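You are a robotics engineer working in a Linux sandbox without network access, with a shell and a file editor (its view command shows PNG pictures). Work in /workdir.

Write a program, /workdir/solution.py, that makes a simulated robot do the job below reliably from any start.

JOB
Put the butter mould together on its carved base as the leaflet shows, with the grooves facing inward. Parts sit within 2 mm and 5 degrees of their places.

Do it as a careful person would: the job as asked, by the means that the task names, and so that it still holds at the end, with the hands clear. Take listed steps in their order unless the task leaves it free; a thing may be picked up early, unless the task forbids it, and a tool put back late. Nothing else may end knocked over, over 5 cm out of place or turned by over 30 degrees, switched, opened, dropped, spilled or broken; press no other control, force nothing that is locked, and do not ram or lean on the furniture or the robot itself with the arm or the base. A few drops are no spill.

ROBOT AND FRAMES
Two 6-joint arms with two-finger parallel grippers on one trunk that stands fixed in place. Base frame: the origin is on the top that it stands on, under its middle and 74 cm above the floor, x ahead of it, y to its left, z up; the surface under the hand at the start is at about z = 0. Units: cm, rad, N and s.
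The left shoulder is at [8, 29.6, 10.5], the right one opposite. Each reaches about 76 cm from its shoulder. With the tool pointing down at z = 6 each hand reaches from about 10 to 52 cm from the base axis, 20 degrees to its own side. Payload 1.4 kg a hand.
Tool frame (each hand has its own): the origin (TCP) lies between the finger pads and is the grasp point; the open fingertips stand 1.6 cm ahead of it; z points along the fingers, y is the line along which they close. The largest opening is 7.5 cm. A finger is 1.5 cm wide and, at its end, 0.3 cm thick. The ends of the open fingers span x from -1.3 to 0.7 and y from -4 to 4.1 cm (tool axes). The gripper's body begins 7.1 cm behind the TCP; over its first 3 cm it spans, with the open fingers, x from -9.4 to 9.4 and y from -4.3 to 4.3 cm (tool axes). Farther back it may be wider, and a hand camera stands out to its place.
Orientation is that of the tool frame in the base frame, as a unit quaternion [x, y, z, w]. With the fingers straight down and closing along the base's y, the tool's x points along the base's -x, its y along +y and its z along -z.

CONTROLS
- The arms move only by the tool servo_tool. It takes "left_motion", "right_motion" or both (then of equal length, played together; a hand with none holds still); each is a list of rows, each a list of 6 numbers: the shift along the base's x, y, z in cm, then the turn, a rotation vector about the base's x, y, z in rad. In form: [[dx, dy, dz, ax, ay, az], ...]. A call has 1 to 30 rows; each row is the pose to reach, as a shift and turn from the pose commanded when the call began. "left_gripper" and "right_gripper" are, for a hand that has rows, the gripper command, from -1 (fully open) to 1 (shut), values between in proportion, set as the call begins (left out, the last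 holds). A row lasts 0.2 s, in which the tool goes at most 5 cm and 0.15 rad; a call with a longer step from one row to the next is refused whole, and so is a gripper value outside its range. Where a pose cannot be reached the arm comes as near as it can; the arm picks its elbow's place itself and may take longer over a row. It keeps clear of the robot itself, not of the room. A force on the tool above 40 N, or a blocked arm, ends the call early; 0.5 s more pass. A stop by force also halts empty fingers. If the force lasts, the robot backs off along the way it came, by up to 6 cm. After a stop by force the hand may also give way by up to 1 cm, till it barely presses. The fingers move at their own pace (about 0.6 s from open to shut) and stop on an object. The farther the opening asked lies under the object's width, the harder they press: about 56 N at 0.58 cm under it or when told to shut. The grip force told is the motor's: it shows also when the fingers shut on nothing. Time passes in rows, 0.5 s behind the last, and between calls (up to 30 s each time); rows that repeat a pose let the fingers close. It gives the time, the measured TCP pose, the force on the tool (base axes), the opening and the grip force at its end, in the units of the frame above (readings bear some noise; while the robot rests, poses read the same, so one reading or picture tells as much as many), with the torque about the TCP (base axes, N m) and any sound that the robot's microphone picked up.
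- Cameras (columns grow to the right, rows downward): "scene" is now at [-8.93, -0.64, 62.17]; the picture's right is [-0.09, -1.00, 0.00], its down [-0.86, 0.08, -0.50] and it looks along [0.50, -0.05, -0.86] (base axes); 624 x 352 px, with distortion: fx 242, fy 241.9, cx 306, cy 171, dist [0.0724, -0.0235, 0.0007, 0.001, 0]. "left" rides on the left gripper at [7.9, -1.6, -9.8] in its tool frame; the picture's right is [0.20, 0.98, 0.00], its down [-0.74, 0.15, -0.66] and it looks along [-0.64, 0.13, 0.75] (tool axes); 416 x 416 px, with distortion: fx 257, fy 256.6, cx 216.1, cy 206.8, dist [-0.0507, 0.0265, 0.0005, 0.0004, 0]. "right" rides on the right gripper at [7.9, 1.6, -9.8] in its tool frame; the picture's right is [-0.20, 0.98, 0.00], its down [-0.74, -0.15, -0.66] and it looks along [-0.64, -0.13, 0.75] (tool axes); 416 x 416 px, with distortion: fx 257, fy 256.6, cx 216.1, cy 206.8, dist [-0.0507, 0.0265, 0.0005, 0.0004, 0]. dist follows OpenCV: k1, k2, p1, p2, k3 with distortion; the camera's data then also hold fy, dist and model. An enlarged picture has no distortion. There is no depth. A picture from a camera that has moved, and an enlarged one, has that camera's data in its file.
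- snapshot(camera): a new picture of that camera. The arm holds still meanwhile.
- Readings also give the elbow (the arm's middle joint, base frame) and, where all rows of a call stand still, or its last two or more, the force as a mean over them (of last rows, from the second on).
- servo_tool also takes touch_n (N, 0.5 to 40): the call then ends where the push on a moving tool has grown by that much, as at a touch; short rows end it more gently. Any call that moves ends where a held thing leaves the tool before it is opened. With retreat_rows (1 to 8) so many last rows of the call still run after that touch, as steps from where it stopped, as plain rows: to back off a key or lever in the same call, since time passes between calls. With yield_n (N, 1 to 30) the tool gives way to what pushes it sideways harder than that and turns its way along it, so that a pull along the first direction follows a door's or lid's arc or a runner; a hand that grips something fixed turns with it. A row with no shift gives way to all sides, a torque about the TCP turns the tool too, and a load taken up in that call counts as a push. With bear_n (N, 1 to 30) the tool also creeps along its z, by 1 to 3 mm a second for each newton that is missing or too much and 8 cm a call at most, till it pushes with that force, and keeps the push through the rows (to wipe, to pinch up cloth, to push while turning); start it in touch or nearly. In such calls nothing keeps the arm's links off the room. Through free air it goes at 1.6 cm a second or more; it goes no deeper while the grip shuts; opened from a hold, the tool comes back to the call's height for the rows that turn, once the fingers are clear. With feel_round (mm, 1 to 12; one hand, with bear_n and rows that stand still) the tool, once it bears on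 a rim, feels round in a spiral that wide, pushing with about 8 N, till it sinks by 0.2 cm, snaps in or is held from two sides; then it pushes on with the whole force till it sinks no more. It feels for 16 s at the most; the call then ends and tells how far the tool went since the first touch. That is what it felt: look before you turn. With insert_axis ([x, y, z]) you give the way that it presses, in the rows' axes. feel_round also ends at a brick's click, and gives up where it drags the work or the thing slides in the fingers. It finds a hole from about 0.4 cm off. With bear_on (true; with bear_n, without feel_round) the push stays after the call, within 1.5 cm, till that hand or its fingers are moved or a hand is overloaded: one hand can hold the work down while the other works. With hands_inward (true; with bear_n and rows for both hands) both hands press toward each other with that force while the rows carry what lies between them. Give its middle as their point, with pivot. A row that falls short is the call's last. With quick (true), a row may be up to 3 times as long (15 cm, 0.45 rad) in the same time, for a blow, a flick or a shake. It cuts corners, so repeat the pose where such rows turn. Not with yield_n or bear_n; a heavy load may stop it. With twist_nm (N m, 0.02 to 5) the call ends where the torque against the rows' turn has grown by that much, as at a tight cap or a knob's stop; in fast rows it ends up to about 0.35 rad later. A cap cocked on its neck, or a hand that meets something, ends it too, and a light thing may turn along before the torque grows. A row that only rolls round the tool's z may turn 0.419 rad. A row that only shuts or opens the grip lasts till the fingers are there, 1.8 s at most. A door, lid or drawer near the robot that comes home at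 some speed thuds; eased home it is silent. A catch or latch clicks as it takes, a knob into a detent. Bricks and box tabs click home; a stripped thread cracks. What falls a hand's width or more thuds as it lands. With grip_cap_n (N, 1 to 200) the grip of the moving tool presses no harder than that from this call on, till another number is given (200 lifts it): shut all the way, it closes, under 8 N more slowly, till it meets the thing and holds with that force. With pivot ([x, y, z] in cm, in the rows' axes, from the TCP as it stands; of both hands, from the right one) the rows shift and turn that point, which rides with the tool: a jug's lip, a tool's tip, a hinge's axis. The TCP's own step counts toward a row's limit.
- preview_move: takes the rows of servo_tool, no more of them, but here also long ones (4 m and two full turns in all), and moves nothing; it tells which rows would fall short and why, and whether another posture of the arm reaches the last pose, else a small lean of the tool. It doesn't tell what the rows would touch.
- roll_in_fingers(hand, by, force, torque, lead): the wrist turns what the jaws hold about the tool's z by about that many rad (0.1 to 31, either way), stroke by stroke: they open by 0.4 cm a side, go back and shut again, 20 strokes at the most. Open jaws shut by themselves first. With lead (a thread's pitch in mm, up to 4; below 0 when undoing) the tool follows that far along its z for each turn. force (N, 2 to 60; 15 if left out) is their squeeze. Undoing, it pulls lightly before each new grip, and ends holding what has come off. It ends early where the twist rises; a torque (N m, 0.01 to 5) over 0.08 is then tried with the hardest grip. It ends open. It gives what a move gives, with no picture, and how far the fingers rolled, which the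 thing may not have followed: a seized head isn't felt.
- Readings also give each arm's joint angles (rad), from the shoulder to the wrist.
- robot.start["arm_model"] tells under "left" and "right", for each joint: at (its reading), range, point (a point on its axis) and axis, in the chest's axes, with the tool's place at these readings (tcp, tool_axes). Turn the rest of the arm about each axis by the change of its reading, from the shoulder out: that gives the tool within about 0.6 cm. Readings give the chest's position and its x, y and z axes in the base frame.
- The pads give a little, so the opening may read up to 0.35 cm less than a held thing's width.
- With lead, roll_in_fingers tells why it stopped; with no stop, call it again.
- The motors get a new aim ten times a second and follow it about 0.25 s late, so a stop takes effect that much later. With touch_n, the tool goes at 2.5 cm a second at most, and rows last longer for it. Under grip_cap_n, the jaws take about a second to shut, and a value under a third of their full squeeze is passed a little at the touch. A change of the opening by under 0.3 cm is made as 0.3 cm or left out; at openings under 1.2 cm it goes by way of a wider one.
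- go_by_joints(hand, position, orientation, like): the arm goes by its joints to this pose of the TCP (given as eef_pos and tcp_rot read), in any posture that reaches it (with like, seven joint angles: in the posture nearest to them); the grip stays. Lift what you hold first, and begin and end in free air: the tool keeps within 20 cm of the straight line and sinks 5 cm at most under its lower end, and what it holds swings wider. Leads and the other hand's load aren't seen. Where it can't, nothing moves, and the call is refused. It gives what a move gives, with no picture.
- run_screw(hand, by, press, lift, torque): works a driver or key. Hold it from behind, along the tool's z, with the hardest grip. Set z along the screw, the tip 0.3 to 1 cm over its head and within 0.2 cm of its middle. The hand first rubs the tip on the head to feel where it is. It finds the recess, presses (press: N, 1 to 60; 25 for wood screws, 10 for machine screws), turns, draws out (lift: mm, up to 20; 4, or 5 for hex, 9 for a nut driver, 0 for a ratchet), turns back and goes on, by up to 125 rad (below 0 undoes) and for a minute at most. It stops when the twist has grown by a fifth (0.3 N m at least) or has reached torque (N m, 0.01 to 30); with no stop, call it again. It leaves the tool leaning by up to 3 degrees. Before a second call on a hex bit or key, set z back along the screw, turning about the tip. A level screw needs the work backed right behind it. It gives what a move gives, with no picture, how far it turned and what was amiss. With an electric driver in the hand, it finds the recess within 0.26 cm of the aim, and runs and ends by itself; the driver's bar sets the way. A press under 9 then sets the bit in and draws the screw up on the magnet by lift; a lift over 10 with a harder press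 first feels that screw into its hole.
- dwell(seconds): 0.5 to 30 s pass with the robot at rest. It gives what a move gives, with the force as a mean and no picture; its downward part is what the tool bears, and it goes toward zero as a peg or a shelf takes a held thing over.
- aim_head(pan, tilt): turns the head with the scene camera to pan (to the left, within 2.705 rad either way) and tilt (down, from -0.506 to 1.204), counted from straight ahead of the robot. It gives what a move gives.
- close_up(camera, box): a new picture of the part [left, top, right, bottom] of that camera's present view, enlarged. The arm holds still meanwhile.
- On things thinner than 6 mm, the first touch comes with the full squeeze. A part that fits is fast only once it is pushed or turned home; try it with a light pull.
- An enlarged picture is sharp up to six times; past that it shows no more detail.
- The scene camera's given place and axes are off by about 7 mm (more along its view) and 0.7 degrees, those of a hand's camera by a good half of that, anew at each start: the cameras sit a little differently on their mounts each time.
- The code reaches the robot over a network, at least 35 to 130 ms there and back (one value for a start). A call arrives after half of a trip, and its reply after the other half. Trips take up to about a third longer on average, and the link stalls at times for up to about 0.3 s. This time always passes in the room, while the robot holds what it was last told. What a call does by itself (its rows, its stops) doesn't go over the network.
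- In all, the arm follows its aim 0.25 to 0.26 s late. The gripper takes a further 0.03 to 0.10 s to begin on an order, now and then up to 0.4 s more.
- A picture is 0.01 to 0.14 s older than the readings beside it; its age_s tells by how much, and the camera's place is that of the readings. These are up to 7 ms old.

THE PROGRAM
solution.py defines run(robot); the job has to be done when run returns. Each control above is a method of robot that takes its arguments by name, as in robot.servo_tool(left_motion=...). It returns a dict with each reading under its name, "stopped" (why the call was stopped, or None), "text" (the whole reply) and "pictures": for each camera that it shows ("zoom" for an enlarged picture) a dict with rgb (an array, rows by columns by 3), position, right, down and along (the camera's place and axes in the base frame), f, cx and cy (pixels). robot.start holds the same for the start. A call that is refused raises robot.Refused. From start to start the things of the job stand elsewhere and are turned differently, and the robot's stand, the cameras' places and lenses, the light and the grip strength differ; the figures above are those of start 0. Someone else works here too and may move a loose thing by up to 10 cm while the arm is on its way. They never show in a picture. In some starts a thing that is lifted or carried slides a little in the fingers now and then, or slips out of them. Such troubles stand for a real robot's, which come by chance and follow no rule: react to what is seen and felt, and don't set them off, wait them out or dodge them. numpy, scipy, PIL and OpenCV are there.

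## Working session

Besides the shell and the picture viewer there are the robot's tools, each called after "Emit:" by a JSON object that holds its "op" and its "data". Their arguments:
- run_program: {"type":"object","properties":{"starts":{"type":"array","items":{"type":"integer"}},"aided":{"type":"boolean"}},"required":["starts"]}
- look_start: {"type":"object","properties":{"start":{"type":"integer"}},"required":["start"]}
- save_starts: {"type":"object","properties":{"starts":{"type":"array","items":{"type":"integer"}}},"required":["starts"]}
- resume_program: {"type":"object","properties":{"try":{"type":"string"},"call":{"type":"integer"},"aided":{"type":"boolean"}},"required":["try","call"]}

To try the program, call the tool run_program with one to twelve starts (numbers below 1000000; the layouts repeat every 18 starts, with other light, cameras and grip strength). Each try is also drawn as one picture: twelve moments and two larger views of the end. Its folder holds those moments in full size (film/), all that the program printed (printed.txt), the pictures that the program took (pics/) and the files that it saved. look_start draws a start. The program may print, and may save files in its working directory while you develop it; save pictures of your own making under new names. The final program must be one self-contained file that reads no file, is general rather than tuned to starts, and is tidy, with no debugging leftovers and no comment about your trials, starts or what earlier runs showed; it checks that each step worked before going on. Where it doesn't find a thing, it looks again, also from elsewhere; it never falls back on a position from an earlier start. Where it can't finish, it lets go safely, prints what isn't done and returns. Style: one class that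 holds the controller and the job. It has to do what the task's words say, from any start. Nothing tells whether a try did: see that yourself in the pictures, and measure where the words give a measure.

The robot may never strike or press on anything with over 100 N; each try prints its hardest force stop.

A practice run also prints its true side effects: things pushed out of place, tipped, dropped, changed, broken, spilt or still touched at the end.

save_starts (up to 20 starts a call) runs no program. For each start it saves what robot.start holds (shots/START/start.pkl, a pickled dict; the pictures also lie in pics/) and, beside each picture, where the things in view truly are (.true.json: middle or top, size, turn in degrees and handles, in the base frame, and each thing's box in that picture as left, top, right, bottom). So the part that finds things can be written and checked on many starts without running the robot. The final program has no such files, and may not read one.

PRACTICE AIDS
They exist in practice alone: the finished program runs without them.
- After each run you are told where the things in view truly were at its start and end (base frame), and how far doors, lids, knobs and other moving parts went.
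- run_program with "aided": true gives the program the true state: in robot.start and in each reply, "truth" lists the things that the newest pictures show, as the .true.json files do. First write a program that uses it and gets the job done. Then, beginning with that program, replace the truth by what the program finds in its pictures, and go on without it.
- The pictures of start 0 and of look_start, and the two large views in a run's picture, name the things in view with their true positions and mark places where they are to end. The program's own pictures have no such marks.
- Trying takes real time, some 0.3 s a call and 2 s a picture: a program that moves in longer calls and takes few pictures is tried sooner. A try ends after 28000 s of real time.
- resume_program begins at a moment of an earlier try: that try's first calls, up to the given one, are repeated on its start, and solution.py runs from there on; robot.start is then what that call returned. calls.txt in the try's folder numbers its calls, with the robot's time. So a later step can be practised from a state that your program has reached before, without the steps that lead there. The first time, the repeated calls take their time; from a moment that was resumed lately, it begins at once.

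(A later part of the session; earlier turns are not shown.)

```bash
cd /workdir && cat -n solution.py | sed -n 1360,1690p
```

```text
  1360	            if len(chosen):
  1361	                free = self.room_for(arm, self.angles_for(arm, station[chosen]), opening, without=without, others=False)
  1362	                costs[chosen] += np.where(free > (-0.2 if arm.load else 0), 0.5 * np.maximum(1 - free, 0), np.inf)
  1363	        return costs
  1364	
  1365	    def ways_to_take(self, arm, part, margin):
  1366	        """For each grip, the best tool pose and opening. Closing askew on a thin part turns it into line.
  1367	
  1368	        Grips like those that have led to trouble cost more.
  1369	        """
  1370	        grips = GRIPS[part.kind]
  1371	        ways = Record(grips=grips, costs=np.full(len(grips.costs), np.inf), tools=grips.tools.copy(),
  1372	                      openings=grips.widths.copy())
  1373	        others = [other for other in self.parts if other is not part] + self.room + self.fixtures()
  1374	        for twist in TWISTS:
  1375	            frames = np.array([swing(place, Z * twist * DEG) for place in carry(part.pose, grips.pads)]) @ part.pose
  1376	            tools = frames @ grips.tools
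  1377	            openings = np.minimum(opening_for(grips.widths) + abs(twist) / 12, FULL_OPENING)
  1378	            costs = self.access(arm, tools, openings, 2.0, None if twist else part, margin) + grips.costs
  1379	            if twist:
  1380	                free = (grips.widths < 2) & (clearance(frames, balls(part.shape, 0), others) > 0.5)
  1381	                costs += np.where(free, 3 + abs(twist) / 15, np.inf)
  1382	            for failed in self.failed_grips:
  1383	                steps = np.abs((tools - failed.tool) @ pose(PAD))[:, :3]
  1384	                same_way = (failed.arm is arm) & (steps[..., :3].max((1, 2)) < 0.3)
  1385	                costs += (steps[..., 3].max(1) < 1.5) * (2 + 2 * same_way)
  1386	            better = costs < ways.costs
  1387	            ways.costs[better], ways.tools[better] = costs[better], tools[better]
  1388	            ways.openings[better] = openings[better]
  1389	        return ways
  1390	
  1391	    def seat_costs(self, arm, part, seats, grips, margin):
  1392	        """The cost of setting the part into each of the seats with each of the grips."""
  1393	        slant = 1 + grips.tools[:, 2, 2]
  1394	        over_side = (part.kind == "tie") & (np.abs(grips.tools[:, 1, 3]) > 2.2)
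  1395	        own = 8 * slant + 100 * np.maximum(slant - 0.22, 0) + 2 * grips.costs
  1396	        own[(slant >= 0.55) | over_side] = np.inf
  1397	        stations = [lifted(self.base().pose @ seat, 0.1) @ grips.tools for seat in seats]
  1398	        return np.array([own + self.access(arm, tools, grips.widths + 0.6, DEPTHS[part.kind] + 0.5, part, margin)
  1399	                         for tools in stations])
  1400	
  1401	    def resting_places(self, part):
  1402	        """Poses on bare table, where the part can be put down to be taken in another way."""
  1403	        cells = np.argwhere(cv2.erode(self.bare, disc(norm(part.shape.bounds[1, :2]) + 1)))[:, ::-1]
  1404	        places = cell_place(self.chance.permutation(cells))
  1405	        reach = np.min([np.linalg.norm(places - arm.root[:2, 3], axis=1) for arm in self.arms], 0)
  1406	        rests = [np.eye(3)]
  1407	        if part.rest[2, 2] < 0.9:
  1408	            rests += [part.rest[:3, :3], turn(TIPPED[part.kind]), turn(-TIPPED[part.kind])]
  1409	        frames = np.array([on_table(part.kind, turn(Z * self.chance.uniform(0, 7)) @ rests[k % len(rests)], place)
  1410	                           for k, place in enumerate(places[(reach > 16) & (reach < 55) & (places[:, 0] > 8)][:600])])
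  1411	        frames = frames.reshape(-1, 4, 4)
  1412	        others = self.room + self.fixtures() + [other for other in self.parts if other is not part]
  1413	        return frames[clearance(frames, balls(part.shape, 0), others) > 4]
  1414	
  1415	    def rest_costs(self, arm, places, grips, margin):
  1416	        """The cost of each grip at each resting place, with only the table in the way.
  1417	
  1418	        Places cost more if they are crowded, close to the robot's body or near the rim of the known table.
  1419	        """
  1420	        costs = np.full((len(places), len(grips.tools)), np.inf)
  1421	        spheres = np.r_[LIMB_BALLS[6], finger_balls(4)]
  1422	        stances = np.unique(places[:, 2].round(2), axis=0, return_inverse=True)[1].ravel()
  1423	        for stance in set(stances):
  1424	            rows = np.flatnonzero(stances == stance)
  1425	            free = np.flatnonzero(clearance(places[rows[0]] @ grips.tools, spheres, [], 0) > 0.02)
  1426	            tools = places[rows, None] @ grips.tools[free]
  1427	            costs[np.ix_(rows, free)] = self.effort(arm, [tools, lifted(tools, 4)], margin) + grips.costs[free]
  1428	        apart = np.min([np.linalg.norm(places[:, :2, 3] - part.pose[:2, 3], axis=1) for part in self.parts], 0)
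  1429	        crowding = np.interp(apart, (8, 20, 60), (1.2, 0, 0.6)) + np.interp(places[:, 0, 3], (16, 24), (2, 0))
  1430	        columns, rows = ((places[:, :2, 3] - MAP_CORNER) / CELL).astype(int).T
  1431	        return costs + (crowding + np.interp(self.inland[rows, columns], (10, 22), (3, 0)))[:, None]
  1432	
  1433	    def onward_costs(self, part, seats, places):
  1434	        """For each resting place, the cost of bringing the part on to a seat, by way of more such places if need be."""
  1435	        grips = GRIPS[part.kind]
  1436	        resting = np.hstack([self.rest_costs(arm, places, grips, 0.12) for arm in self.arms])
  1437	        holding = np.hstack([self.seat_costs(arm, part, seats, grips, 0.08).min(0) for arm in self.arms])
  1438	        for _ in range(3):
  1439	            onward = (resting + holding).min(1)
  1440	            holding = np.minimum(holding, (resting + onward[:, None]).min(0, initial=np.inf) + REGRIP)
  1441	        return onward
  1442	
  1443	    def plan(self, part, seats, arms, margin, direct=True):
  1444	        """The best way to bring the part to one of the seats or, failing that, to a resting place."""
  1445	        seats, turned = zip(*[(seat, same) for seat in seats for same in alike(part.kind, seat)])
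  1446	        choices = []
  1447	        for arm in arms:
  1448	            if arm.load is part:
  1449	                choices.append((arm, Record(grips=present_grip(part), costs=[0], tools=[self.tool(arm)], openings=[0])))
  1450	            else:
  1451	                choices.append((arm, self.ways_to_take(arm, part, margin)))
  1452	
  1453	        def best(arm, ways, costs, goals, labels):
  1454	            row, grip = np.unravel_index((costs + ways.costs).argmin(), costs.shape)
  1455	            return Record(cost=costs[row, grip] + ways.costs[grip], arm=arm, tool=ways.tools[grip], row=row,
  1456	                          opening=ways.openings[grip], grip=ways.grips.tools[grip], width=ways.grips.widths[grip],
  1457	                          goal=goals[row], seat=labels[row])
  1458	
  1459	        options = [best(arm, ways, self.seat_costs(arm, part, turned, ways.grips, margin), turned, seats)
  1460	                   for arm, ways in choices if direct]
  1461	        detour = part.kind != "base" and all(option.cost > REGRIP for option in options)
  1462	        places = self.resting_places(part) if detour else []
  1463	        if len(places):
  1464	            onward = self.onward_costs(part, turned, places)[:, None] + REGRIP
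  1465	            for arm, ways in choices:
  1466	                costs = self.rest_costs(arm, places, ways.grips, margin) + onward
  1467	                for _ in range(30):
  1468	                    option = best(arm, ways, costs, places, [None] * len(places))
  1469	                    tools, openings = (option.goal @ option.grip)[None], np.array([option.width + 1])
  1470	                    if self.access(arm, tools, openings, 4, part, margin)[0] < np.inf:
  1471	                        options.append(option)
  1472	                        break
  1473	                    costs[option.row] = np.inf
  1474	        return min(options, key=lambda option: option.cost, default=Record(cost=np.inf))
  1475	
  1476	    def awkwardness(self, frame):
  1477	        """What the hardest seat costs, by reach alone, if the base stands in this pose."""
  1478	        arm, worst = min(self.arms, key=lambda arm: norm(arm.home[:3, 3] - frame[:3, 3])), 0
  1479	        for kind, seat in [(kind, seat) for kind in SEATS for seat in SEATS[kind]]:
  1480	            grips = GRIPS[kind].tools[(GRIPS[kind].tools[:, 2, 2] < -0.7) & (GRIPS[kind].costs < 0.9)]
  1481	            tools = np.array([frame @ same @ grips for same in alike(kind, seat)])
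  1482	            costs = self.effort(arm, [tools, backed_off(tools, HOVER), lifted(tools, DEPTHS[kind] + 1)], 0.1)
  1483	            worst = max(worst, (costs + 8 * (1 + grips[:, 2, 2])).min())
  1484	        return min(worst, 20)
  1485	
  1486	    def handier_place(self):
  1487	        """Where a seat is awkward to reach: a better pose for the empty base, close to where it first stood."""
  1488	        base = self.base()
  1489	        now = self.awkwardness(base.pose)
  1490	        if now < 2.5 or any(part.on_base for part in self.parts):
  1491	            return None
  1492	        others = self.room + self.fixtures() + [part for part in self.parts if part is not base]
  1493	        options = [(now - 1, None)]
  1494	        for shift, way, yaw in itertools.product((2, 3.6), np.arange(12) * 30 * DEG, np.arange(-20, 21, 10) * DEG):
  1495	            place = nudge(self.first_place, np.r_[turn(Z * way) @ X * shift, Z * yaw])
  1496	            path = np.array([blend(base.pose, place, share) for share in (0.25, 0.5, 0.75, 1)])
  1497	            free = clearance(path, balls(base.shape, 0), others)
  1498	            if free.min() > 1:
  1499	                options.append((self.awkwardness(place) + 0.05 * shift + 0.5 * abs(yaw) + 0.2 * (5 - free[-1]), place))
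  1500	        return min(options, key=lambda option: option[0])[1]
  1501	
  1502	    # ------------------------------------------------------------ the hand cameras
  1503	
  1504	    def hand_view(self, arm):
  1505	        picture = self.robot.snapshot(camera=arm.name)["pictures"][arm.name]
  1506	        if arm.mount_fit < 0.7 and arm.load is None:
  1507	            self.calibrate(arm, picture)
  1508	        arm.tint = table_tint(picture["rgb"], arm.tint)
  1509	        hand = Record(pose=self.tool(arm))
  1510	        fingers = Record(pose=hand.pose, shape=hand_shape(self.width(arm)))
  1511	        return veil(make_view(picture, hand, arm.mount, arm.tint), [fingers], only=True)
  1512	
  1513	    def scene_close(self, things):
  1514	        points = np.concatenate([carry(thing.pose, corners(thing.shape.bounds + [-Z, 3 * Z])) for thing in things])
  1515	        spots = project(self.head.wide, points)[0]
  1516	        return self.zoom(self.zoom_box(np.r_[spots.min(0), spots.max(0)], 5))
  1517	
  1518	    def sensitivity(self, arm):
  1519	        """How the tool moves with the arm's root and with each joint's bias."""
  1520	        frames = self.frames(arm)
  1521	        place = frames[6, :3, 3]
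  1522	        joints = [np.r_[np.cross(frame[:3, axis], place - frame[:3, 3]), frame[:3, axis]]
  1523	                  for frame, axis in zip(frames, AXES)]
  1524	        return np.c_[lever(place - arm.root[:3, 3]), np.transpose(joints)]
  1525	
  1526	    def correct(self, arm, tool, covariance):
  1527	        """Shares the gap between the arm's model and the tool as seen among the root and the joints."""
  1528	        slope = self.sensitivity(arm)
  1529	        expected = slope @ arm.doubt @ slope.T
  1530	        gain = arm.doubt @ slope.T @ np.linalg.inv(expected)
  1531	        for _ in range(3):
  1532	            step = gain @ gap(tool, self.tool(arm))
  1533	            arm.root, arm.bias = nudge(arm.root, step[:6]), arm.bias + step[6:]
  1534	        arm.doubt = arm.doubt - gain @ (expected - covariance) @ gain.T
  1535	
  1536	    def part_link(self, part, hand=None):
  1537	        if part.in_hand is not None:
  1538	            spin = 0.05 if part.kind == "plunger" else 0.008
  1539	            pads = carry(inverse(part.in_hand), PAD)
  1540	            return link(part, hand, part.in_hand, (0.25, 0.05, 0.25, 0.008, 0.04, spin), pads)
  1541	        if part.on_base:
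  1542	            return link(part, self.base(), part.rest, (0.08, 0.08, 0.05, 0.015, 0.015, 0.015))
  1543	        return table_link(part, 0.15 if part.kind == "base" else 0.3, 0.01 if part.kind == "base" else 0.03)
  1544	
  1545	    def accept(self, hand=None):
  1546	        """Takes the fitted poses as what is expected from now on."""
  1547	        for part in self.parts:
  1548	            if part.in_hand is not None:
  1549	                part.in_hand = part.in_hand if hand is None else inverse(hand.pose) @ part.pose
  1550	            elif part.on_base:
  1551	                part.rest = inverse(self.base().pose) @ part.pose
  1552	            else:
  1553	                part.rest = on_table(part.kind, levelled(part.pose, part.rest), middle_of(part))
  1554	
  1555	    def fit_hand(self, views, bond, reaches):
  1556	        links = [bond] + [self.part_link(part, bond.child) for part in self.parts]
  1557	        return fit(views, self.parts, links + [self.head_link()] * (len(views) - 1), reaches)
  1558	
  1559	    def lock_on(self, arm, views, subject):
  1560	        """Fits the hand to the parts that stand in its view; first from where it should be, then from farther off.
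  1561	
  1562	        A side's long edges fit anywhere along it, so a loose one is also tried farther on and farther back.
  1563	        """
  1564	        hand, slope = views[0].carrier, self.sensitivity(arm)
  1565	        spread = slope @ arm.doubt @ slope.T
  1566	        blur = np.sqrt(np.trace(spread[:3, :3]) / 15 ** 2 + np.trace(spread[3:, 3:]))
  1567	        bodies, held = self.parts + [hand, self.head], [arm.load] * (arm.load is not None)
  1568	        sides = [subject] * (subject.kind == "side" and not subject.on_base and not held)
  1569	        bond = link(hand, None, hand.pose, spread)
  1570	        outcomes = [Record(merit=-np.inf, result=None, poses=[body.pose for body in bodies])]
  1571	
  1572	        def restore(outcome):
  1573	            for body, frame in zip(bodies, outcome.poses):
  1574	                body.pose = frame
  1575	            return outcome.result
  1576	
  1577	        def attempt(reaches):
  1578	            result = self.fit_hand(views, bond, reaches)
  1579	            seen, share = support(result, self.standing(), views[:1])
  1580	            if bond.strain >= 5 or share <= 0.5 and seen >= 30:
  1581	                return False
  1582	            merit = seen * (share - 0.4) + sum(10 * groove_shades(views[0], side, self.parts).max() for side in sides)
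  1583	            outcomes.append(Record(merit=merit, result=result, poses=[body.pose for body in bodies]))
  1584	            return share > 0.72 or seen < 15
  1585	
  1586	        for sweep in (0, 2 * blur + 0.05, 2 * blur + 0.15)[int(blur > 0.035):]:
  1587	            restore(outcomes[0])
  1588	            if sweep:
  1589	                turn_to_match(views[0], self.standing(), held, sweep)
  1590	                for part in held:
  1591	                    part.pose = hand.pose @ part.in_hand
  1592	            if attempt((14, 9, 5, 3, 2) if sweep else (7, 4, 2.5, 2)):
  1593	                break
  1594	        best = max(outcomes, key=lambda outcome: outcome.merit)
  1595	        for side, slide in itertools.product(sides, (1.3, -1.3)):
  1596	            restore(best)
  1597	            hand.pose = pose(side.pose[:3, 0] * slide) @ hand.pose
  1598	            attempt((9, 5, 3, 2))
  1599	        return restore(max(outcomes, key=lambda outcome: outcome.merit))
  1600	
  1601	    def refind_load(self, arm, views, result):
  1602	        """Seeks a load that has slid or swung in the fingers."""
  1603	        part, hand = arm.load, views[0].carrier
  1604	        trials = [hand.pose @ pose((x, 0, z)) @ swing(PAD, Y * angle) @ part.in_hand
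  1605	                  for x, z in ((0, 0), (0, 0.8), (0.8, 0.3), (-0.8, 0.3)) for angle in (0, 0.25, -0.25, 0.5, -0.5)]
  1606	        refind(views, self.parts, part, trials, (0.4, 0.4, 0.4, 0.1, 0.1, 0.1), carry(inverse(part.in_hand), PAD))
  1607	        part.in_hand = inverse(hand.pose) @ part.pose
  1608	        return self.fit_hand(views, result.links[0], (4, 2.5, 2))
  1609	
  1610	    def check_roll(self, tie, view):
  1611	        """A tie's bar looks alike from all sides. Its legs, seen along the bar, tell whether it has rolled over."""
  1612	        fitted, errors = tie.pose, []
  1613	        rolls = [swing(TIE_BAR, Y * angle * DEG) for angle in (0, 90, 180, 270)]
  1614	        for roll in rolls:
  1615	            refind([view], self.parts, tie, [fitted @ roll], np.repeat([0.4, 0.03], 3), TIE_BAR)
  1616	            errors.append(mismatch(view, tie, self.parts))
  1617	        tie.pose = fitted
  1618	        if min(errors) < min(errors[0] - 0.7, 3):
  1619	            rolled = on_table("tie", (tie.rest @ rolls[np.argmin(errors)])[:3, :3], (0, 0))
  1620	            bar, pixel = carry(rolled, TIE_BAR), project(self.head.wide, carry(tie.rest, TIE_BAR))[0]
  1621	            tie.pose = tie.rest = pose(ground_point(self.head.wide, pixel, bar[2]) - bar) @ rolled
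  1622	            raise RuntimeError("a tie has rolled over")
  1623	
  1624	    def check_grooves(self, views):
  1625	        """While the grooves are empty: corrects the sides that show them on the other face, and gives those sides."""
  1626	        empty = not any(board.on_base for board in self.named("board"))
  1627	        wrong = [side for side in self.named("side")
  1628	                 if empty and sum(groove_shades(view, side, self.parts) @ (1, -1) for view in views) < -1.5]
  1629	        for side in wrong:
  1630	            side.pose, side.rest, side.seat = side.pose @ HALF_TURN, side.rest @ HALF_TURN, None
  1631	            side.in_hand = None if side.in_hand is None else side.in_hand @ HALF_TURN
  1632	        return wrong
  1633	
  1634	    def look(self, arm, subject, least_share=0.45):
  1635	        """Measures the hand and its load against the parts. The subject must be seen where it is expected."""
  1636	        moved = min(norm(self.angles(arm) - arm.looked_from), 1.0)
  1637	        arm.doubt = arm.doubt + np.diag(np.repeat([0.03 + 0.1 * moved, 0.0005, 0.002 + 0.005 * moved], [3, 3, 6]) ** 2)
  1638	        arm.looked_from = self.angles(arm)
  1639	        views = [self.hand_view(arm)]
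  1640	        if subject.on_base or arm.load and subject is self.base():
  1641	            views.append(self.scene_close([self.base(), arm.load or subject]))
  1642	        result = self.lock_on(arm, views, subject)
  1643	        if subject.kind == "tie" and not subject.on_base and arm.load is None:
  1644	            self.check_roll(subject, views[0])
  1645	        if result and arm.load and (doubted(result, arm.load, 0.4) or doubted(result, arm.load, 0.6, views[1:])):
  1646	            result = self.refind_load(arm, views, result)
  1647	        if result is None or doubted(result, subject, least_share):
  1648	            arm.lost = True
  1649	            raise RuntimeError(f"the {arm.name} hand does not see the parts where they were")
  1650	        self.correct(arm, views[0].carrier.pose, result.covariance[:6, :6])
  1651	        self.accept(views[0].carrier)
  1652	        if self.check_grooves(views):
  1653	            raise RuntimeError("a side has its grooves on the other face")
  1654	        if arm.load is not None and doubted(result, arm.load, 0.4):
  1655	            raise RuntimeError(f"cannot tell how the {arm.load.kind} sits in the fingers")
  1656	        return views
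  1657	
  1658	    def measure_seat(self, part, views):
  1659	        """Fits a part that stands on the base, beginning at its seat. Gives its support."""
  1660	        middle = part.shape.bounds.mean(0)
  1661	        place = self.base().pose @ nearest(part.kind, part.seat, part.rest)
  1662	        axis = X if part.kind == "side" else Y
  1663	        trials = [lifted(place @ swing(middle, axis * angle), rise) for rise in (0, 0.4) for angle in (0, 0.35, -0.35)]
  1664	        spread = (0.2, 0.2, 0.2, 0.025, 0.025, 0.08)
  1665	        for tried in (trials[:1], trials):
  1666	            seen, share = refind(views, self.parts, part, tried, spread, middle, (5, 3, 2, 2))
  1667	            part.rest = inverse(self.base().pose) @ part.pose
  1668	            if share > CLEAN_FIT[part.kind] and misfit(part.kind, part.rest, part.seat) < 1:
  1669	                break
  1670	        return seen, share
  1671	
  1672	    def check_seat(self, part, views):
  1673	        """A part keeps its seat only if the pictures show it there. Tells whether they show that clearly."""
  1674	        seen, share = self.measure_seat(part, views)
  1675	        if seen > 15 and share < 0.55:
  1676	            self.forget(part)
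  1677	            raise RuntimeError(f"the {part.kind} is not in its place")
  1678	        if seen > 15 and misfit(part.kind, part.rest, part.seat) > 1:
  1679	            part.seat = None
  1680	        return part.seat is not None and share > CLEAN_FIT[part.kind]
  1681	
  1682	    # ------------------------------------------------------------ handling
  1683	
  1684	    def aims(self, arm, tools):
  1685	        """The joint angles to command for the tool poses, with the arm's sag made up for."""
  1686	        angles = self.angles_for(arm, tools) + arm.sag
  1687	        if leeway(angles).min() < -0.05:
  1688	            raise RuntimeError(f"out of the {arm.name} arm's reach")
  1689	        return angles
  1690	
```

```bash
cd /workdir && cat -n solution.py | sed -n 1690,1990p
```

```text
  1690	
  1691	    def play(self, arm, angles):
  1692	        """Plays small steps of the joints, after a move to the first posture if that is farther off."""
  1693	        angles, sag = np.clip(angles, LOW, HIGH), arm.sag
  1694	        if norm((angles[0] - posture(arm.home, arm.aim)) * np.maximum(SWEEP, 30)) > 2.5:
  1695	            self.drive(arm, angles[0], 1.0)
  1696	        arm.sag = sag
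  1697	        self.command(arm, chain(arm.home, angles)[:, 6])
  1698	
  1699	    def glide(self, arm, goal, pace=1.0):
  1700	        """Moves the tool to the goal in a straight line."""
  1701	        start = self.tool(arm)
  1702	        step = gap(goal, start)
  1703	        count = min(int(max(norm(step[:3]), norm(step[3:]) * 20) / pace) + 2, 30)
  1704	        self.play(arm, self.aims(arm, np.array([blend(start, goal, (k + 1) / count) for k in range(count)])))
  1705	
  1706	    def settle(self, arm, goal, size=1.0, free=False):
  1707	        """Works the joints to and fro round the goal, less and less, so that their friction lets them come to it."""
  1708	        angles = self.aims(arm, goal)
  1709	        self.play(arm, [angles + size * SHAKE * (1 - k / 8) * (-1) ** k for k in range(8) for _ in range(2)] + [angles])
  1710	        if free:
  1711	            arm.sag = 0.35 * arm.sag + 0.65 * np.clip(angles - self.angles(arm), -0.02, 0.02)
  1712	
  1713	    def above(self, arm, tool):
  1714	        return self.tool(arm)[2, 3] - tool[2, 3]
  1715	
  1716	    def lift(self, arm, height):
  1717	        """Raises the hand straight up, as far as the arm allows."""
  1718	        tools = np.array([lifted(self.tool(arm), h) for h in np.linspace(0, height, 8)])
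  1719	        within = np.cumprod(leeway(self.angles_for(arm, tools) + arm.sag) > 0.005).sum()
  1720	        if within > 1:
  1721	            self.glide(arm, tools[within - 1])
  1722	
  1723	    def take(self, part, seats):
  1724	        choice = self.plan(part, seats, self.arms, 0.07)
  1725	        if choice.cost == np.inf:
  1726	            raise RuntimeError(f"no way to take the {part.kind}")
  1727	        arm, self.last_grip = choice.arm, choice
  1728	        for other in self.arms:
  1729	            if other is not arm:
  1730	                self.park(other)
  1731	        self.rise(arm)
  1732	        self.set_opening(arm, max(choice.opening, 5))
  1733	        self.travel(arm, self.raised(arm, choice.tool, part))
  1734	        self.watch()
  1735	        self.look(arm, part)
  1736	        choice = self.plan(part, seats, [arm], 0.04)
  1737	        if choice.cost == np.inf:
  1738	            raise RuntimeError(f"no way to take the {part.kind}")
  1739	        self.last_grip, in_part = choice, inverse(part.pose) @ choice.tool
  1740	        self.set_opening(arm, choice.opening)
  1741	        self.travel(arm, self.angles_for(arm, backed_off(choice.tool, HOVER)), 1.0, 0.0, 2.0)
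  1742	        self.look(arm, part)
  1743	        self.glide(arm, backed_off(part.pose @ in_part, HOVER - 1))
  1744	        self.glide(arm, part.pose @ in_part)
  1745	        self.settle(arm, part.pose @ in_part)
  1746	        self.set_opening(arm, 0)
  1747	        if abs(self.width(arm) - choice.width + 0.1) > 0.35:
  1748	            self.set_opening(arm, choice.opening)
  1749	            raise RuntimeError(f"the fingers missed the {part.kind}")
  1750	        height = DEPTHS[part.kind] + 1 if part.on_base else 2
  1751	        arm.load, part.width, part.in_hand = part, choice.width, inverse(choice.grip)
  1752	        part.on_base, part.seat, part.tries = False, None, 0
  1753	        self.lift(arm, height)
  1754	        return arm
  1755	
  1756	    def release(self, arm, spare):
  1757	        part, arm.load = arm.load, None
  1758	        part.in_hand = None
  1759	        self.set_opening(arm, min(part.width + spare, opening_for(part.width)))
  1760	        self.glide(arm, backed_off(self.tool(arm), HOVER))
  1761	
  1762	    def put_down(self, arm, place):
  1763	        part = arm.load
  1764	        self.travel(arm, self.raised(arm, place @ inverse(part.in_hand)))
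  1765	        self.watch()
  1766	        self.look(arm, part)
  1767	        self.travel(arm, self.angles_for(arm, lifted(place, 2.5) @ inverse(part.in_hand)), 1.0, 0.0, 2.0)
  1768	        self.look(arm, part)
  1769	        self.lower(arm, place)
  1770	        self.look(arm, part)
  1771	
  1772	    def let_go(self, arm):
  1773	        """Sets the load down on free table, by the arm's readings alone."""
  1774	        part, places = arm.load, self.resting_places(arm.load)
  1775	        place = places[self.rest_costs(arm, places, present_grip(part), 0.02).argmin()]
  1776	        self.rise(arm)
  1777	        self.travel(arm, self.raised(arm, place @ inverse(part.in_hand)))
  1778	        self.lower(arm, place)
  1779	
  1780	    def lower(self, arm, place):
  1781	        """Sets the load on the table from close by."""
  1782	        part = arm.load
  1783	        self.glide(arm, lifted(place, 2) @ inverse(part.in_hand))
  1784	        for depth in (0.3, 0.8, 1.3):
  1785	            goal = lifted(place, -depth) @ inverse(part.in_hand)
  1786	            self.glide(arm, goal, 0.5)
  1787	            if self.above(arm, goal) > 0.4:
  1788	                break
  1789	        part.pose = part.rest = on_table(part.kind, place[:3, :3], middle_of(part))
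  1790	        self.release(arm, SPARE)
  1791	
  1792	    def rim_offset(self, goal):
  1793	        """Once both sides stand: how far their upper rim is seen off its true place, beside the goal."""
  1794	        sides = [side for side in self.named("side") if side.seat is not None]
  1795	        spots = [np.array([goal[0, 3], side.seat[1, 3], RIM]) for side in sides]
  1796	        offsets = [carry(side.rest @ inverse(side.seat), spot) - spot for side, spot in zip(sides, spots)]
  1797	        return np.mean(offsets, 0) * (1, 1, 0) if len(sides) == 2 else 0 * Z
  1798	
  1799	    def insert(self, arm, seat, goal):
  1800	        """Sets the load into the seat, unless it proves to be held badly for that.
  1801	
  1802	        A tie comes down a little outside its seat and slides in against the sides' steps.
  1803	        """
  1804	        part, base, depth = arm.load, self.base(), DEPTHS[arm.load.kind]
  1805	        outward = X * np.sign(goal[0, 3]) * 0.4 * (part.kind == "tie")
  1806	
  1807	        def tool_at(height, shift=outward):
  1808	            return base.pose @ pose(shift + Z * height) @ goal @ inverse(part.in_hand)
  1809	
  1810	        self.travel(arm, self.raised(arm, tool_at(depth + 1.2), base))
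  1811	        self.watch()
  1812	        self.look(arm, base)
  1813	        self.travel(arm, self.angles_for(arm, tool_at(depth + 1.2)), 0.8, 0.0, 2.0)
  1814	        self.settle(arm, tool_at(depth + 1.2), free=True)
  1815	        self.look(arm, base)
  1816	        if self.seat_costs(arm, part, [goal], present_grip(part), 0.02).min() == np.inf:
  1817	            return
  1818	        for attempt in range(5):
  1819	            shift = outward + self.chance.normal(0, 0.03 * attempt, 3) * (1, 1, 0)
  1820	            self.settle(arm, tool_at(depth + 0.45, shift + self.rim_offset(goal)), free=True)
  1821	            self.look(arm, base)
  1822	            mouth = tool_at(depth, shift + self.rim_offset(goal))
  1823	            if self.enter(arm, mouth) and self.push_home(arm, seat, tool_at, outward):
  1824	                break
  1825	            self.lift(arm, -self.above(arm, tool_at(depth + 0.8)))
  1826	        else:
  1827	            raise RuntimeError(f"the {part.kind} does not go in")
  1828	        part.on_base, part.seat, part.rest, part.pose = True, seat, goal, base.pose @ goal
  1829	        self.release(arm, 0.75)
  1830	        part.proofs += self.check_seat(part, self.look(arm, part, 0))
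  1831	
  1832	    def enter(self, arm, mouth):
  1833	        """Works the load down past the tool pose in which it meets the seat's mouth. Tells whether it went in."""
  1834	        angles = self.aims(arm, np.array([lifted(mouth, height) for height in np.linspace(0.4, -0.7, 20)]))
  1835	        self.play(arm, np.r_[angles + SHAKE * 0.8 * (-1) ** (np.arange(20)[:, None] // 2), angles[-1:]])
  1836	        if self.above(arm, mouth) > -0.3:
  1837	            self.settle(arm, lifted(mouth, -0.7), 1.5)
  1838	        return self.above(arm, mouth) < -0.3
  1839	
  1840	    def push_home(self, arm, seat, tool_at, outward):
  1841	        """Lowers a load that has entered its seat, as long as it follows. Tells whether the pictures show it there."""
  1842	        depth = DEPTHS[arm.load.kind]
  1843	        for height in np.linspace(depth - 0.7, -0.1, int(depth / 1.5) + 2)[1:]:
  1844	            self.glide(arm, tool_at(height), 0.4)
  1845	            if self.above(arm, tool_at(height)) > 1.2:
  1846	                return False
  1847	        for push in (0.4, 0.8):
  1848	            if outward.any() or push > 0.4:
  1849	                self.settle(arm, tool_at(-0.4 * push, -push * outward), 0.8)
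  1850	            self.look(arm, self.base())
  1851	            seen = inverse(self.base().pose) @ arm.load.pose
  1852	            error = misfit(arm.load.kind, seen, seat)
  1853	            if error < 2.5 if depth > 2 else error < 0.5 + push and seen[2, 3] - seat[2, 3] < 0.4:
  1854	                return True
  1855	        return False
  1856	
  1857	    # ------------------------------------------------------------ the job
  1858	
  1859	    def free_seats(self, kind):
  1860	        return [seat for seat in SEATS[kind] if not any(part.seat is seat for part in self.parts)]
  1861	
  1862	    def next_kind(self):
  1863	        return next((kind for kind in SEATS if self.free_seats(kind)), None)
  1864	
  1865	    def choose(self, kind):
  1866	        """The next part to take, and the seats that it may go to. Parts of later steps come off the base first."""
  1867	        for later in itertools.takewhile(lambda other: other != kind, reversed(SEATS)):
  1868	            for part in self.named(later):
  1869	                if part.on_base:
  1870	                    return part, SEATS[later]
  1871	        loose, seats = [part for part in self.named(kind) if part.seat is None], self.free_seats(kind)
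  1872	        if len(loose) == 1 or any(part.on_base for part in loose):
  1873	            return max(loose, key=lambda part: part.on_base), seats
  1874	        costs = np.minimum([[self.plan(part, [seat], self.arms, 0.07).cost for seat in seats] for part in loose], 100)
  1875	        index, seat = np.unravel_index((costs + 0.9 * costs[::-1, ::-1]).argmin(), (2, 2))
  1876	        return loose[index], [seats[seat]]
  1877	
  1878	    def advance(self, kind):
  1879	        """Brings one part to its seat, or to a place on the table where it can be taken better."""
  1880	        arm = next((arm for arm in self.arms if arm.load is not None), None)
  1881	        if arm is None:
  1882	            part, seats = self.choose(kind)
  1883	            arm = self.take(part, seats)
  1884	        else:
  1885	            part, seats = arm.load, self.free_seats(arm.load.kind)
  1886	            part.tries += 1
  1887	        choice = self.plan(part, seats, [arm], 0.02, part.kind == kind and part.tries < 2)
  1888	        if choice.cost == np.inf:
  1889	            raise RuntimeError(f"no way to bring the {part.kind} to its place")
  1890	        self.rise(arm)
  1891	        if choice.seat is None:
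  1892	            self.put_down(arm, choice.goal)
  1893	        else:
  1894	            self.insert(arm, choice.seat, choice.goal)
  1895	
  1896	    def withdraw(self):
  1897	        """Draws both hands up out of the work."""
  1898	        for arm in self.arms:
  1899	            if arm.load is not None and arm.load.kind == "base":
  1900	                self.lower(arm, arm.load.rest)
  1901	            elif self.room_now(arm, self.angles(arm)[None])[0] < 1:
  1902	                self.lift(arm, 3 if arm.load is None else DEPTHS[arm.load.kind] + 1)
  1903	
  1904	    def give_up(self):
  1905	        """Sets down what the hands hold, draws them back and tells what is left to do."""
  1906	        for arm in self.arms * 3:
  1907	            try:
  1908	                self.withdraw()
  1909	                if arm.load is not None:
  1910	                    self.let_go(arm)
  1911	                self.park(arm)
  1912	            except self.troubles as trouble:
  1913	                print(trouble)
  1914	        left = [f"{len(self.free_seats(kind))} x {kind}" for kind in SEATS if self.free_seats(kind)]
  1915	        print("Not done: " + (", ".join(left) or "the last check"))
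  1916	
  1917	    def build(self):
  1918	        for _ in range(ROUNDS):
  1919	            try:
  1920	                self.withdraw()
  1921	                self.survey()
  1922	                if self.next_kind() is None:
  1923	                    print("The butter mould is put together.")
  1924	                    return
  1925	                place = self.handier_place()
  1926	                if place is not None:
  1927	                    arm = self.take(self.base(), [inverse(self.base().pose) @ place])
  1928	                    self.lower(arm, place)
  1929	                    self.look(arm, self.base())
  1930	                for _ in range(20):
  1931	                    if self.next_kind() is not None:
  1932	                        self.advance(self.next_kind())
  1933	            except self.troubles as trouble:
  1934	                print(trouble)
  1935	                self.failed_grips += [self.last_grip] if self.last_grip else []
  1936	                self.last_grip = None
  1937	        self.give_up()
  1938	
  1939	
  1940	def run(robot):
  1941	    MouldBuilder(robot).build()
```

Emit:
{"op": "run_program", "data": {"starts": [240,241,242,243,244,245,246,247,248,249,250,251]}}

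```text
start 240: the program ran to its end; ended at 446 s after 298 calls; force stops 0; side effects: none; picture: runs/027_start240/film.png
truly, at the start (base frame, cm): carved mould base middle [25.4, -9.6, 1.1], turned -140.0 degrees; grooved mould side middle [3.7, -14.1, 3.1], turned -36.0 degrees; mould end board middle [35.4, -31.5, 2.7], turned -53.0 degrees; brass tie middle [46.8, -22.2, 1.3], turned 16.0 degrees; grooved mould side middle [10.7, 4.5, 3.1], turned -73.0 degrees; mould end board middle [35.3, -38.9, 2.7], turned -22.0 degrees; brass tie middle [16.2, -24.6, 1.3], turned 110.0 degrees; butter plunger middle [21.6, 23.5, 4.2], turned -43.0 degrees; coarse salt crock middle [10.6, 48.8, 6.0], turned -30.0 degrees; butter mould leaflet middle [51.6, 8.1, 13.3], turned -44.0 degrees
truly, at the end (base frame, cm): carved mould base middle [25.4, -9.6, 1.1], turned -140.0 degrees; grooved mould side middle [27.8, -12.4, 4.5], turned 40.0 degrees; mould end board middle [21.0, -13.3, 4.9], turned 40.0 degrees; brass tie middle [31.1, -4.8, 7.1], turned -141.0 degrees; grooved mould side middle [23.1, -6.7, 4.5], turned -140.0 degrees; mould end board middle [29.9, -5.9, 4.9], turned 40.0 degrees; brass tie middle [19.8, -14.3, 7.1], turned 40.0 degrees; butter plunger middle [25.5, -9.7, 6.4], turned -140.0 degrees; coarse salt crock middle [10.6, 48.8, 6.0], turned -30.0 degrees
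The butter mould is put together.

start 241: the program ran to its end; ended at 469 s after 332 calls; force stops 0; side effects: none; picture: runs/027_start241/film.png
truly, at the start (base frame, cm): carved mould base middle [44.6, 20.7, 1.1], turned -28.0 degrees; grooved mould side middle [51.3, 50.1, 3.1], turned -113.0 degrees; mould end board middle [18.7, 23.8, 2.7], turned -144.0 degrees; brass tie middle [37.3, 3.5, 1.3], turned -164.0 degrees; grooved mould side middle [63.1, 32.1, 3.1], turned -161.0 degrees; mould end board middle [25.8, 2.9, 2.7], turned -113.0 degrees; brass tie middle [31.2, 10.2, 1.3], turned -33.0 degrees; butter plunger middle [30.3, 37.6, 4.2], turned 122.0 degrees; glazed butter bowl middle [23.5, -36.3, 3.6], turned 135.0 degrees; butter mould leaflet middle [60.0, 0.9, 13.3], turned -137.0 degrees
truly, at the end (base frame, cm): carved mould base middle [43.5, 22.9, 1.1], turned -38.0 degrees; grooved mould side middle [45.8, 25.8, 4.5], turned 142.0 degrees; mould end board middle [48.1, 19.4, 4.9], turned 142.0 degrees; brass tie middle [37.6, 27.5, 7.1], turned -38.0 degrees; grooved mould side middle [41.2, 20.0, 4.5], turned -38.0 degrees; mould end board middle [38.9, 26.6, 4.9], turned -38.0 degrees; brass tie middle [49.3, 18.4, 7.1], turned -38.0 degrees; butter plunger middle [43.4, 23.0, 6.4], turned 142.0 degrees; glazed butter bowl middle [23.5, -36.3, 3.6], turned 135.0 degrees
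the base slipped out of the fingers
The butter mould is put together.

start 242: the program ran to its end; ended at 422 s after 288 calls; force stops 0; side effects: none; picture: runs/027_start242/film.png
truly, at the start (base frame, cm): carved mould base middle [46.7, -16.8, 1.1], turned 33.0 degrees; grooved mould side middle [18.5, -17.1, 3.1], turned -35.0 degrees; mould end board middle [30.4, -31.6, 2.7], turned -69.0 degrees; brass tie middle [27.8, -15.8, 1.3], turned 9.0 degrees; grooved mould side middle [19.3, -4.8, 3.1], turned -82.0 degrees; mould end board middle [47.8, -40.2, 2.7], turned -41.0 degrees; brass tie middle [54.7, -47.1, 1.3], turned 84.0 degrees; butter plunger middle [27.3, 12.1, 4.2], turned 89.0 degrees; coarse salt crock middle [21.2, 45.3, 6.0], turned -30.0 degrees; butter mould leaflet middle [61.9, 1.6, 13.3], turned -43.0 degrees
truly, at the end (base frame, cm): carved mould base middle [44.4, -20.0, 1.1], turned 43.0 degrees; grooved mould side middle [46.9, -22.7, 4.5], turned 43.0 degrees; mould end board middle [40.1, -23.9, 4.9], turned -137.0 degrees; brass tie middle [49.9, -15.0, 7.1], turned -137.0 degrees; grooved mould side middle [41.9, -17.3, 4.5], turned -137.0 degrees; mould end board middle [48.7, -16.0, 4.9], turned -137.0 degrees; brass tie middle [39.0, -25.0, 7.1], turned 43.0 degrees; butter plunger middle [44.3, -20.0, 6.4], turned 43.0 degrees; coarse salt crock middle [21.2, 45.3, 6.0], turned -30.0 degrees
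The butter mould is put together.

start 243: the program ran to its end; ended at 397 s after 276 calls; force stops 0; side effects: none; picture: runs/027_start243/film.png
truly, at the start (base frame, cm): carved mould base middle [36.8, -3.8, 1.1], turned 146.0 degrees; grooved mould side middle [10.4, 2.0, 3.1], turned -51.0 degrees; mould end board middle [32.3, -30.7, 2.7], turned -30.0 degrees; brass tie middle [56.2, -33.2, 1.3], turned 77.0 degrees; grooved mould side middle [13.3, 5.8, 3.1], turned -45.0 degrees; mould end board middle [40.6, -33.6, 2.7], turned -5.0 degrees; brass tie middle [24.0, -10.2, 1.3], turned -172.0 degrees; butter plunger middle [21.6, 11.3, 4.2], turned -127.0 degrees; butter mould leaflet middle [49.9, 14.5, 13.3], turned -46.0 degrees; coarse salt crock middle [14.1, 52.3, 6.0], turned -30.0 degrees
truly, at the end (base frame, cm): carved mould base middle [36.8, -3.8, 1.1], turned 146.0 degrees; grooved mould side middle [34.7, -6.9, 4.5], turned -34.0 degrees; mould end board middle [41.6, -7.0, 4.9], turned -34.0 degrees; brass tie middle [30.7, 0.3, 7.1], turned 146.0 degrees; grooved mould side middle [38.9, -0.7, 4.5], turned 146.0 degrees; mould end board middle [32.0, -0.6, 4.9], turned 146.0 degrees; brass tie middle [42.9, -8.0, 7.1], turned 146.0 degrees; butter plunger middle [36.8, -3.8, 6.4], turned 146.0 degrees; coarse salt crock middle [14.1, 52.3, 6.0], turned -30.0 degrees; butter mould leaflet middle [49.9, 14.5, 13.3], turned -46.0 degrees
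The butter mould is put together.

start 244: the program ran to its end; ended at 384 s after 274 calls; force stops 0; side effects: none; picture: runs/027_start244/film.png
truly, at the start (base frame, cm): carved mould base middle [31.8, -18.2, 1.1], turned -116.0 degrees; grooved mould side middle [12.1, -10.0, 3.1], turned -76.0 degrees; mould end board middle [48.6, -21.0, 2.7], turned -77.0 degrees; brass tie middle [45.5, -8.0, 1.3], turned -149.0 degrees; grooved mould side middle [14.6, 2.4, 3.1], turned -29.0 degrees; mould end board middle [41.5, -30.1, 2.7], turned -4.0 degrees; brass tie middle [56.5, -15.4, 1.3], turned 174.0 degrees; butter plunger middle [21.9, 15.8, 4.2], turned 86.0 degrees; butter mould leaflet middle [53.2, 11.2, 13.3], turned -46.0 degrees; coarse salt crock middle [14.1, 52.3, 6.0], turned -30.0 degrees
truly, at the end (base frame, cm): carved mould base middle [31.8, -18.2, 1.1], turned -116.0 degrees; grooved mould side middle [28.5, -16.6, 4.5], turned -116.0 degrees; mould end board middle [34.4, -13.0, 4.9], turned -116.0 degrees; brass tie middle [28.5, -24.9, 7.1], turned 64.0 degrees; grooved mould side middle [35.1, -19.8, 4.5], turned 64.0 degrees; mould end board middle [29.2, -23.4, 4.9], turned 64.0 degrees; brass tie middle [35.1, -11.5, 7.1], turned 64.0 degrees; butter plunger middle [31.9, -18.1, 6.4], turned 64.0 degrees; coarse salt crock middle [14.1, 52.3, 6.0], turned -30.0 degrees
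The butter mould is put together.

start 245: the program ran to its end; ended at 373 s after 262 calls; force stops 0; side effects: none; picture: runs/027_start245/film.png
truly, at the start (base frame, cm): carved mould base middle [39.1, -14.5, 1.1], turned -78.0 degrees; grooved mould side middle [14.1, -4.1, 3.1], turned -37.0 degrees; mould end board middle [44.6, -30.6, 2.7], turned -71.0 degrees; brass tie middle [44.3, -40.3, 1.3], turned -125.0 degrees; grooved mould side middle [20.3, -2.5, 3.1], turned -50.0 degrees; mould end board middle [56.0, -30.3, 2.7], turned -7.0 degrees; brass tie middle [65.7, -36.7, 1.3], turned -114.0 degrees; butter plunger middle [29.5, 3.7, 4.2], turned 135.0 degrees; coarse salt crock middle [21.2, 45.3, 6.0], turned -30.0 degrees; butter mould leaflet middle [62.6, -1.8, 13.3], turned -51.0 degrees
truly, at the end (base frame, cm): carved mould base middle [39.0, -14.5, 1.1], turned -78.0 degrees; grooved mould side middle [35.5, -15.2, 4.5], turned -79.0 degrees; mould end board middle [40.2, -20.1, 4.9], turned -79.0 degrees; brass tie middle [40.5, -21.7, 7.1], turned -78.0 degrees; grooved mould side middle [42.7, -13.7, 4.5], turned 102.0 degrees; mould end board middle [37.9, -8.7, 4.9], turned -78.0 degrees; brass tie middle [37.6, -7.1, 7.1], turned -78.0 degrees; butter plunger middle [39.1, -14.5, 6.4], turned 102.0 degrees; coarse salt crock middle [21.2, 45.3, 6.0], turned -30.0 degrees
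The butter mould is put together.

start 246: the program ran to its end; ended at 357 s after 264 calls; force stops 0; side effects: none; picture: runs/027_start246/film.png
truly, at the start (base frame, cm): carved mould base middle [43.6, 18.6, 1.1], turned 121.0 degrees; grooved mould side middle [43.6, 40.6, 3.1], turned -118.0 degrees; mould end board middle [35.3, 6.5, 2.7], turned -172.0 degrees; brass tie middle [34.8, -4.4, 1.3], turned 69.0 degrees; grooved mould side middle [59.8, 33.7, 3.1], turned -136.0 degrees; mould end board middle [28.7, 11.5, 2.7], turned -132.0 degrees; brass tie middle [19.4, 14.9, 1.3], turned -33.0 degrees; butter plunger middle [64.1, 24.8, 4.2], turned -177.0 degrees; glazed butter bowl middle [23.5, -43.3, 3.6], turned 135.0 degrees; butter mould leaflet middle [61.5, -3.4, 13.3], turned -136.0 degrees
truly, at the end (base frame, cm): carved mould base middle [43.6, 18.5, 1.1], turned 121.0 degrees; grooved mould side middle [40.5, 16.7, 4.5], turned -59.0 degrees; mould end board middle [46.6, 13.5, 4.9], turned -59.0 degrees; brass tie middle [47.4, 12.2, 7.1], turned 121.0 degrees; grooved mould side middle [46.8, 20.4, 4.5], turned 121.0 degrees; mould end board middle [40.7, 23.5, 4.9], turned -59.0 degrees; brass tie middle [39.8, 24.8, 7.1], turned -59.0 degrees; butter plunger middle [43.6, 18.6, 6.4], turned 121.0 degrees; glazed butter bowl middle [23.5, -43.3, 3.6], turned 135.0 degrees
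The butter mould is put together.

start 247: the program ran to its end; ended at 365 s after 409 calls; force stops 0; side effects: none; picture: runs/027_start247/film.png
truly, at the start (base frame, cm): carved mould base middle [36.3, -24.2, 1.1], turned -176.0 degrees; grooved mould side middle [12.3, -15.1, 3.1], turned -43.0 degrees; mould end board middle [49.2, -33.6, 2.7], turned -33.0 degrees; brass tie middle [57.1, -19.1, 1.3], turned -22.0 degrees; grooved mould side middle [21.9, 1.0, 3.1], turned -38.0 degrees; mould end board middle [58.6, -35.2, 2.7], turned -30.0 degrees; brass tie middle [37.6, -2.7, 1.3], turned 46.0 degrees; butter plunger middle [25.6, 10.7, 4.2], turned -34.0 degrees; coarse salt crock middle [21.2, 45.3, 6.0], turned -30.0 degrees; butter mould leaflet middle [59.5, 6.0, 13.3], turned -46.0 degrees
truly, at the end (base frame, cm): carved mould base middle [35.6, -22.9, 1.1], turned 164.0 degrees; grooved mould side middle [36.6, -19.3, 4.5], turned 164.0 degrees; mould end board middle [49.2, -33.6, 2.7], turned -33.0 degrees; brass tie middle [57.1, -19.1, 1.3], turned -22.0 degrees; grooved mould side middle [28.3, -47.7, 3.1], turned -26.0 degrees; mould end board middle [58.6, -35.2, 2.7], turned -30.0 degrees; brass tie middle [37.6, -2.7, 1.3], turned 46.0 degrees; butter plunger middle [19.3, 10.1, 4.2], turned -36.0 degrees; coarse salt crock middle [21.2, 45.3, 6.0], turned -30.0 degrees
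a plunger has been moved
cannot tell how the side sits in the fingers
cannot tell how the side sits in the fingers
cannot tell how the side sits in the fingers
cannot tell how the side sits in the fingers
cannot tell how the side sits in the fingers
a side has its grooves on the other face
cannot tell how the side sits in the fingers
cannot tell how the side sits in the fingers
cannot tell how the side sits in the fingers
cannot tell how the side sits in the fingers
cannot tell how the side sits in the fingers
cannot tell how the side sits in the fingers
cannot tell how the side sits in the fingers
cannot tell how the side sits in the fingers
cannot tell how the side sits in the fingers
cannot tell how the side sits in the fingers
cannot tell how the side sits in the fingers
cannot tell how the side sits in the fingers
no way to take the side
no way to take the side
no way to take the side
no way to take the side
no way to take the side
no way to take the side
no way to take the side
no way to take the side
no way to take the side
no way to take the side
no way to take the side
Not done: 1 x side, 2 x board, 2 x tie, 1 x plunger

start 248: the program ran to its end; ended at 435 s after 332 calls; force stops 0; side effects: none; picture: runs/027_start248/film.png
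truly, at the start (base frame, cm): carved mould base middle [41.4, -13.8, 1.1], turned -150.0 degrees; grooved mould side middle [16.5, -9.5, 3.1], turned -34.0 degrees; mould end board middle [37.1, -34.8, 2.7], turned -65.0 degrees; brass tie middle [56.2, -21.5, 1.3], turned -38.0 degrees; grooved mould side middle [20.4, -1.4, 3.1], turned -45.0 degrees; mould end board middle [54.9, -36.6, 2.7], turned -69.0 degrees; brass tie middle [67.2, -28.6, 1.3], turned 66.0 degrees; butter plunger middle [31.2, 3.4, 4.2], turned -108.0 degrees; coarse salt crock middle [21.2, 45.3, 6.0], turned -30.0 degrees; butter mould leaflet middle [60.7, 4.7, 13.3], turned -46.0 degrees
truly, at the end (base frame, cm): carved mould base middle [39.1, -17.0, 1.1], turned -131.0 degrees; grooved mould side middle [41.9, -19.4, 4.5], turned 49.0 degrees; mould end board middle [35.3, -21.4, 4.9], turned -131.0 degrees; brass tie middle [44.0, -11.3, 7.1], turned -131.0 degrees; grooved mould side middle [36.3, -14.6, 4.5], turned -131.0 degrees; mould end board middle [42.9, -12.6, 4.9], turned -131.0 degrees; brass tie middle [34.3, -22.6, 7.1], turned 49.0 degrees; butter plunger middle [39.2, -16.9, 6.4], turned -131.0 degrees; coarse salt crock middle [21.2, 45.3, 6.0], turned -30.0 degrees
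the right hand does not see the parts where they were
the right hand does not see the parts where they were
a tie has been moved
The butter mould is put together.

start 249: the program ran to its end; ended at 408 s after 300 calls; force stops 0; side effects: none; picture: runs/027_start249/film.png
truly, at the start (base frame, cm): carved mould base middle [37.8, -15.7, 1.1], turned 150.0 degrees; grooved mould side middle [13.4, -7.4, 3.1], turned -35.0 degrees; mould end board middle [50.6, -28.9, 2.7], turned -84.0 degrees; brass tie middle [71.2, -26.7, 1.3], turned 63.0 degrees; grooved mould side middle [19.7, 1.8, 3.1], turned -36.0 degrees; mould end board middle [39.9, -37.6, 2.7], turned -72.0 degrees; brass tie middle [60.6, -34.8, 1.3], turned -139.0 degrees; butter plunger middle [31.9, 5.5, 4.2], turned -25.0 degrees; coarse salt crock middle [21.2, 45.3, 6.0], turned -30.0 degrees; butter mould leaflet middle [56.7, 6.8, 13.3], turned -41.0 degrees
truly, at the end (base frame, cm): carved mould base middle [37.8, -15.7, 1.1], turned 150.0 degrees; grooved mould side middle [39.7, -12.5, 4.5], turned 150.0 degrees; mould end board middle [42.8, -18.6, 4.9], turned -30.0 degrees; brass tie middle [31.4, -12.0, 7.1], turned 150.0 degrees; grooved mould side middle [36.0, -18.9, 4.5], turned -30.0 degrees; mould end board middle [32.8, -12.8, 4.9], turned -30.0 degrees; brass tie middle [44.2, -19.4, 7.1], turned -30.0 degrees; butter plunger middle [37.8, -15.6, 6.4], turned -30.0 degrees; coarse salt crock middle [21.2, 45.3, 6.0], turned -30.0 degrees
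the right hand does not see the parts where they were
The butter mould is put together.

start 250: the program ran to its end; ended at 398 s after 289 calls; force stops 0; side effects: none; picture: runs/027_start250/film.png
truly, at the start (base frame, cm): carved mould base middle [41.6, 10.4, 1.1], turned -88.0 degrees; grooved mould side middle [42.8, 45.0, 3.1], turned -134.0 degrees; mould end board middle [19.6, 10.4, 2.7], turned -155.0 degrees; brass tie middle [24.1, 27.5, 1.3], turned -93.0 degrees; grooved mould side middle [56.9, 35.2, 3.1], turned -123.0 degrees; mould end board middle [29.6, -0.6, 2.7], turned -145.0 degrees; brass tie middle [12.9, -0.7, 1.3], turned 158.0 degrees; butter plunger middle [59.7, 21.2, 4.2], turned 157.0 degrees; glazed butter bowl middle [23.5, -43.3, 3.6], turned 135.0 degrees; butter mould leaflet middle [60.2, -5.8, 13.3], turned -135.0 degrees
truly, at the end (base frame, cm): carved mould base middle [41.6, 10.4, 1.1], turned -88.0 degrees; grooved mould side middle [37.9, 10.2, 4.5], turned -87.0 degrees; mould end board middle [41.8, 4.6, 4.9], turned -87.0 degrees; brass tie middle [41.3, 17.8, 7.1], turned -88.0 degrees; grooved mould side middle [45.3, 10.6, 4.5], turned 92.0 degrees; mould end board middle [41.3, 16.2, 4.9], turned -87.0 degrees; brass tie middle [41.9, 3.0, 7.1], turned -88.0 degrees; butter plunger middle [41.5, 10.5, 6.4], turned 93.0 degrees; glazed butter bowl middle [23.5, -43.3, 3.6], turned 135.0 degrees
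the plunger slipped out of the fingers
The butter mould is put together.

start 251: the program ran to its end; ended at 444 s after 306 calls; force stops 0; side effects: none; picture: runs/027_start251/film.png
truly, at the start (base frame, cm): carved mould base middle [43.1, -11.7, 1.1], turned 33.0 degrees; grooved mould side middle [15.3, -14.1, 3.1], turned -31.0 degrees; mould end board middle [42.8, -32.9, 2.7], turned -39.0 degrees; brass tie middle [55.3, -17.7, 1.3], turned 159.0 degrees; grooved mould side middle [30.3, 10.9, 3.1], turned -22.0 degrees; mould end board middle [60.5, -36.1, 2.7], turned -56.0 degrees; brass tie middle [73.6, -30.9, 1.3], turned 68.0 degrees; butter plunger middle [26.2, -26.2, 4.2], turned 96.0 degrees; coarse salt crock middle [21.2, 45.3, 6.0], turned -30.0 degrees; butter mould leaflet middle [63.7, 2.2, 13.3], turned -44.0 degrees
truly, at the end (base frame, cm): carved mould base middle [41.9, -13.6, 1.1], turned 53.0 degrees; grooved mould side middle [38.9, -11.4, 4.5], turned -127.0 degrees; mould end board middle [38.4, -18.2, 4.9], turned -127.0 degrees; brass tie middle [37.4, -19.5, 7.1], turned 53.0 degrees; grooved mould side middle [44.8, -15.8, 4.5], turned 53.0 degrees; mould end board middle [45.4, -8.9, 4.9], turned -127.0 degrees; brass tie middle [46.3, -7.7, 7.1], turned 53.0 degrees; butter plunger middle [41.8, -13.6, 6.4], turned 53.0 degrees; coarse salt crock middle [21.2, 45.3, 6.0], turned -30.0 degrees
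The butter mould is put together.
```

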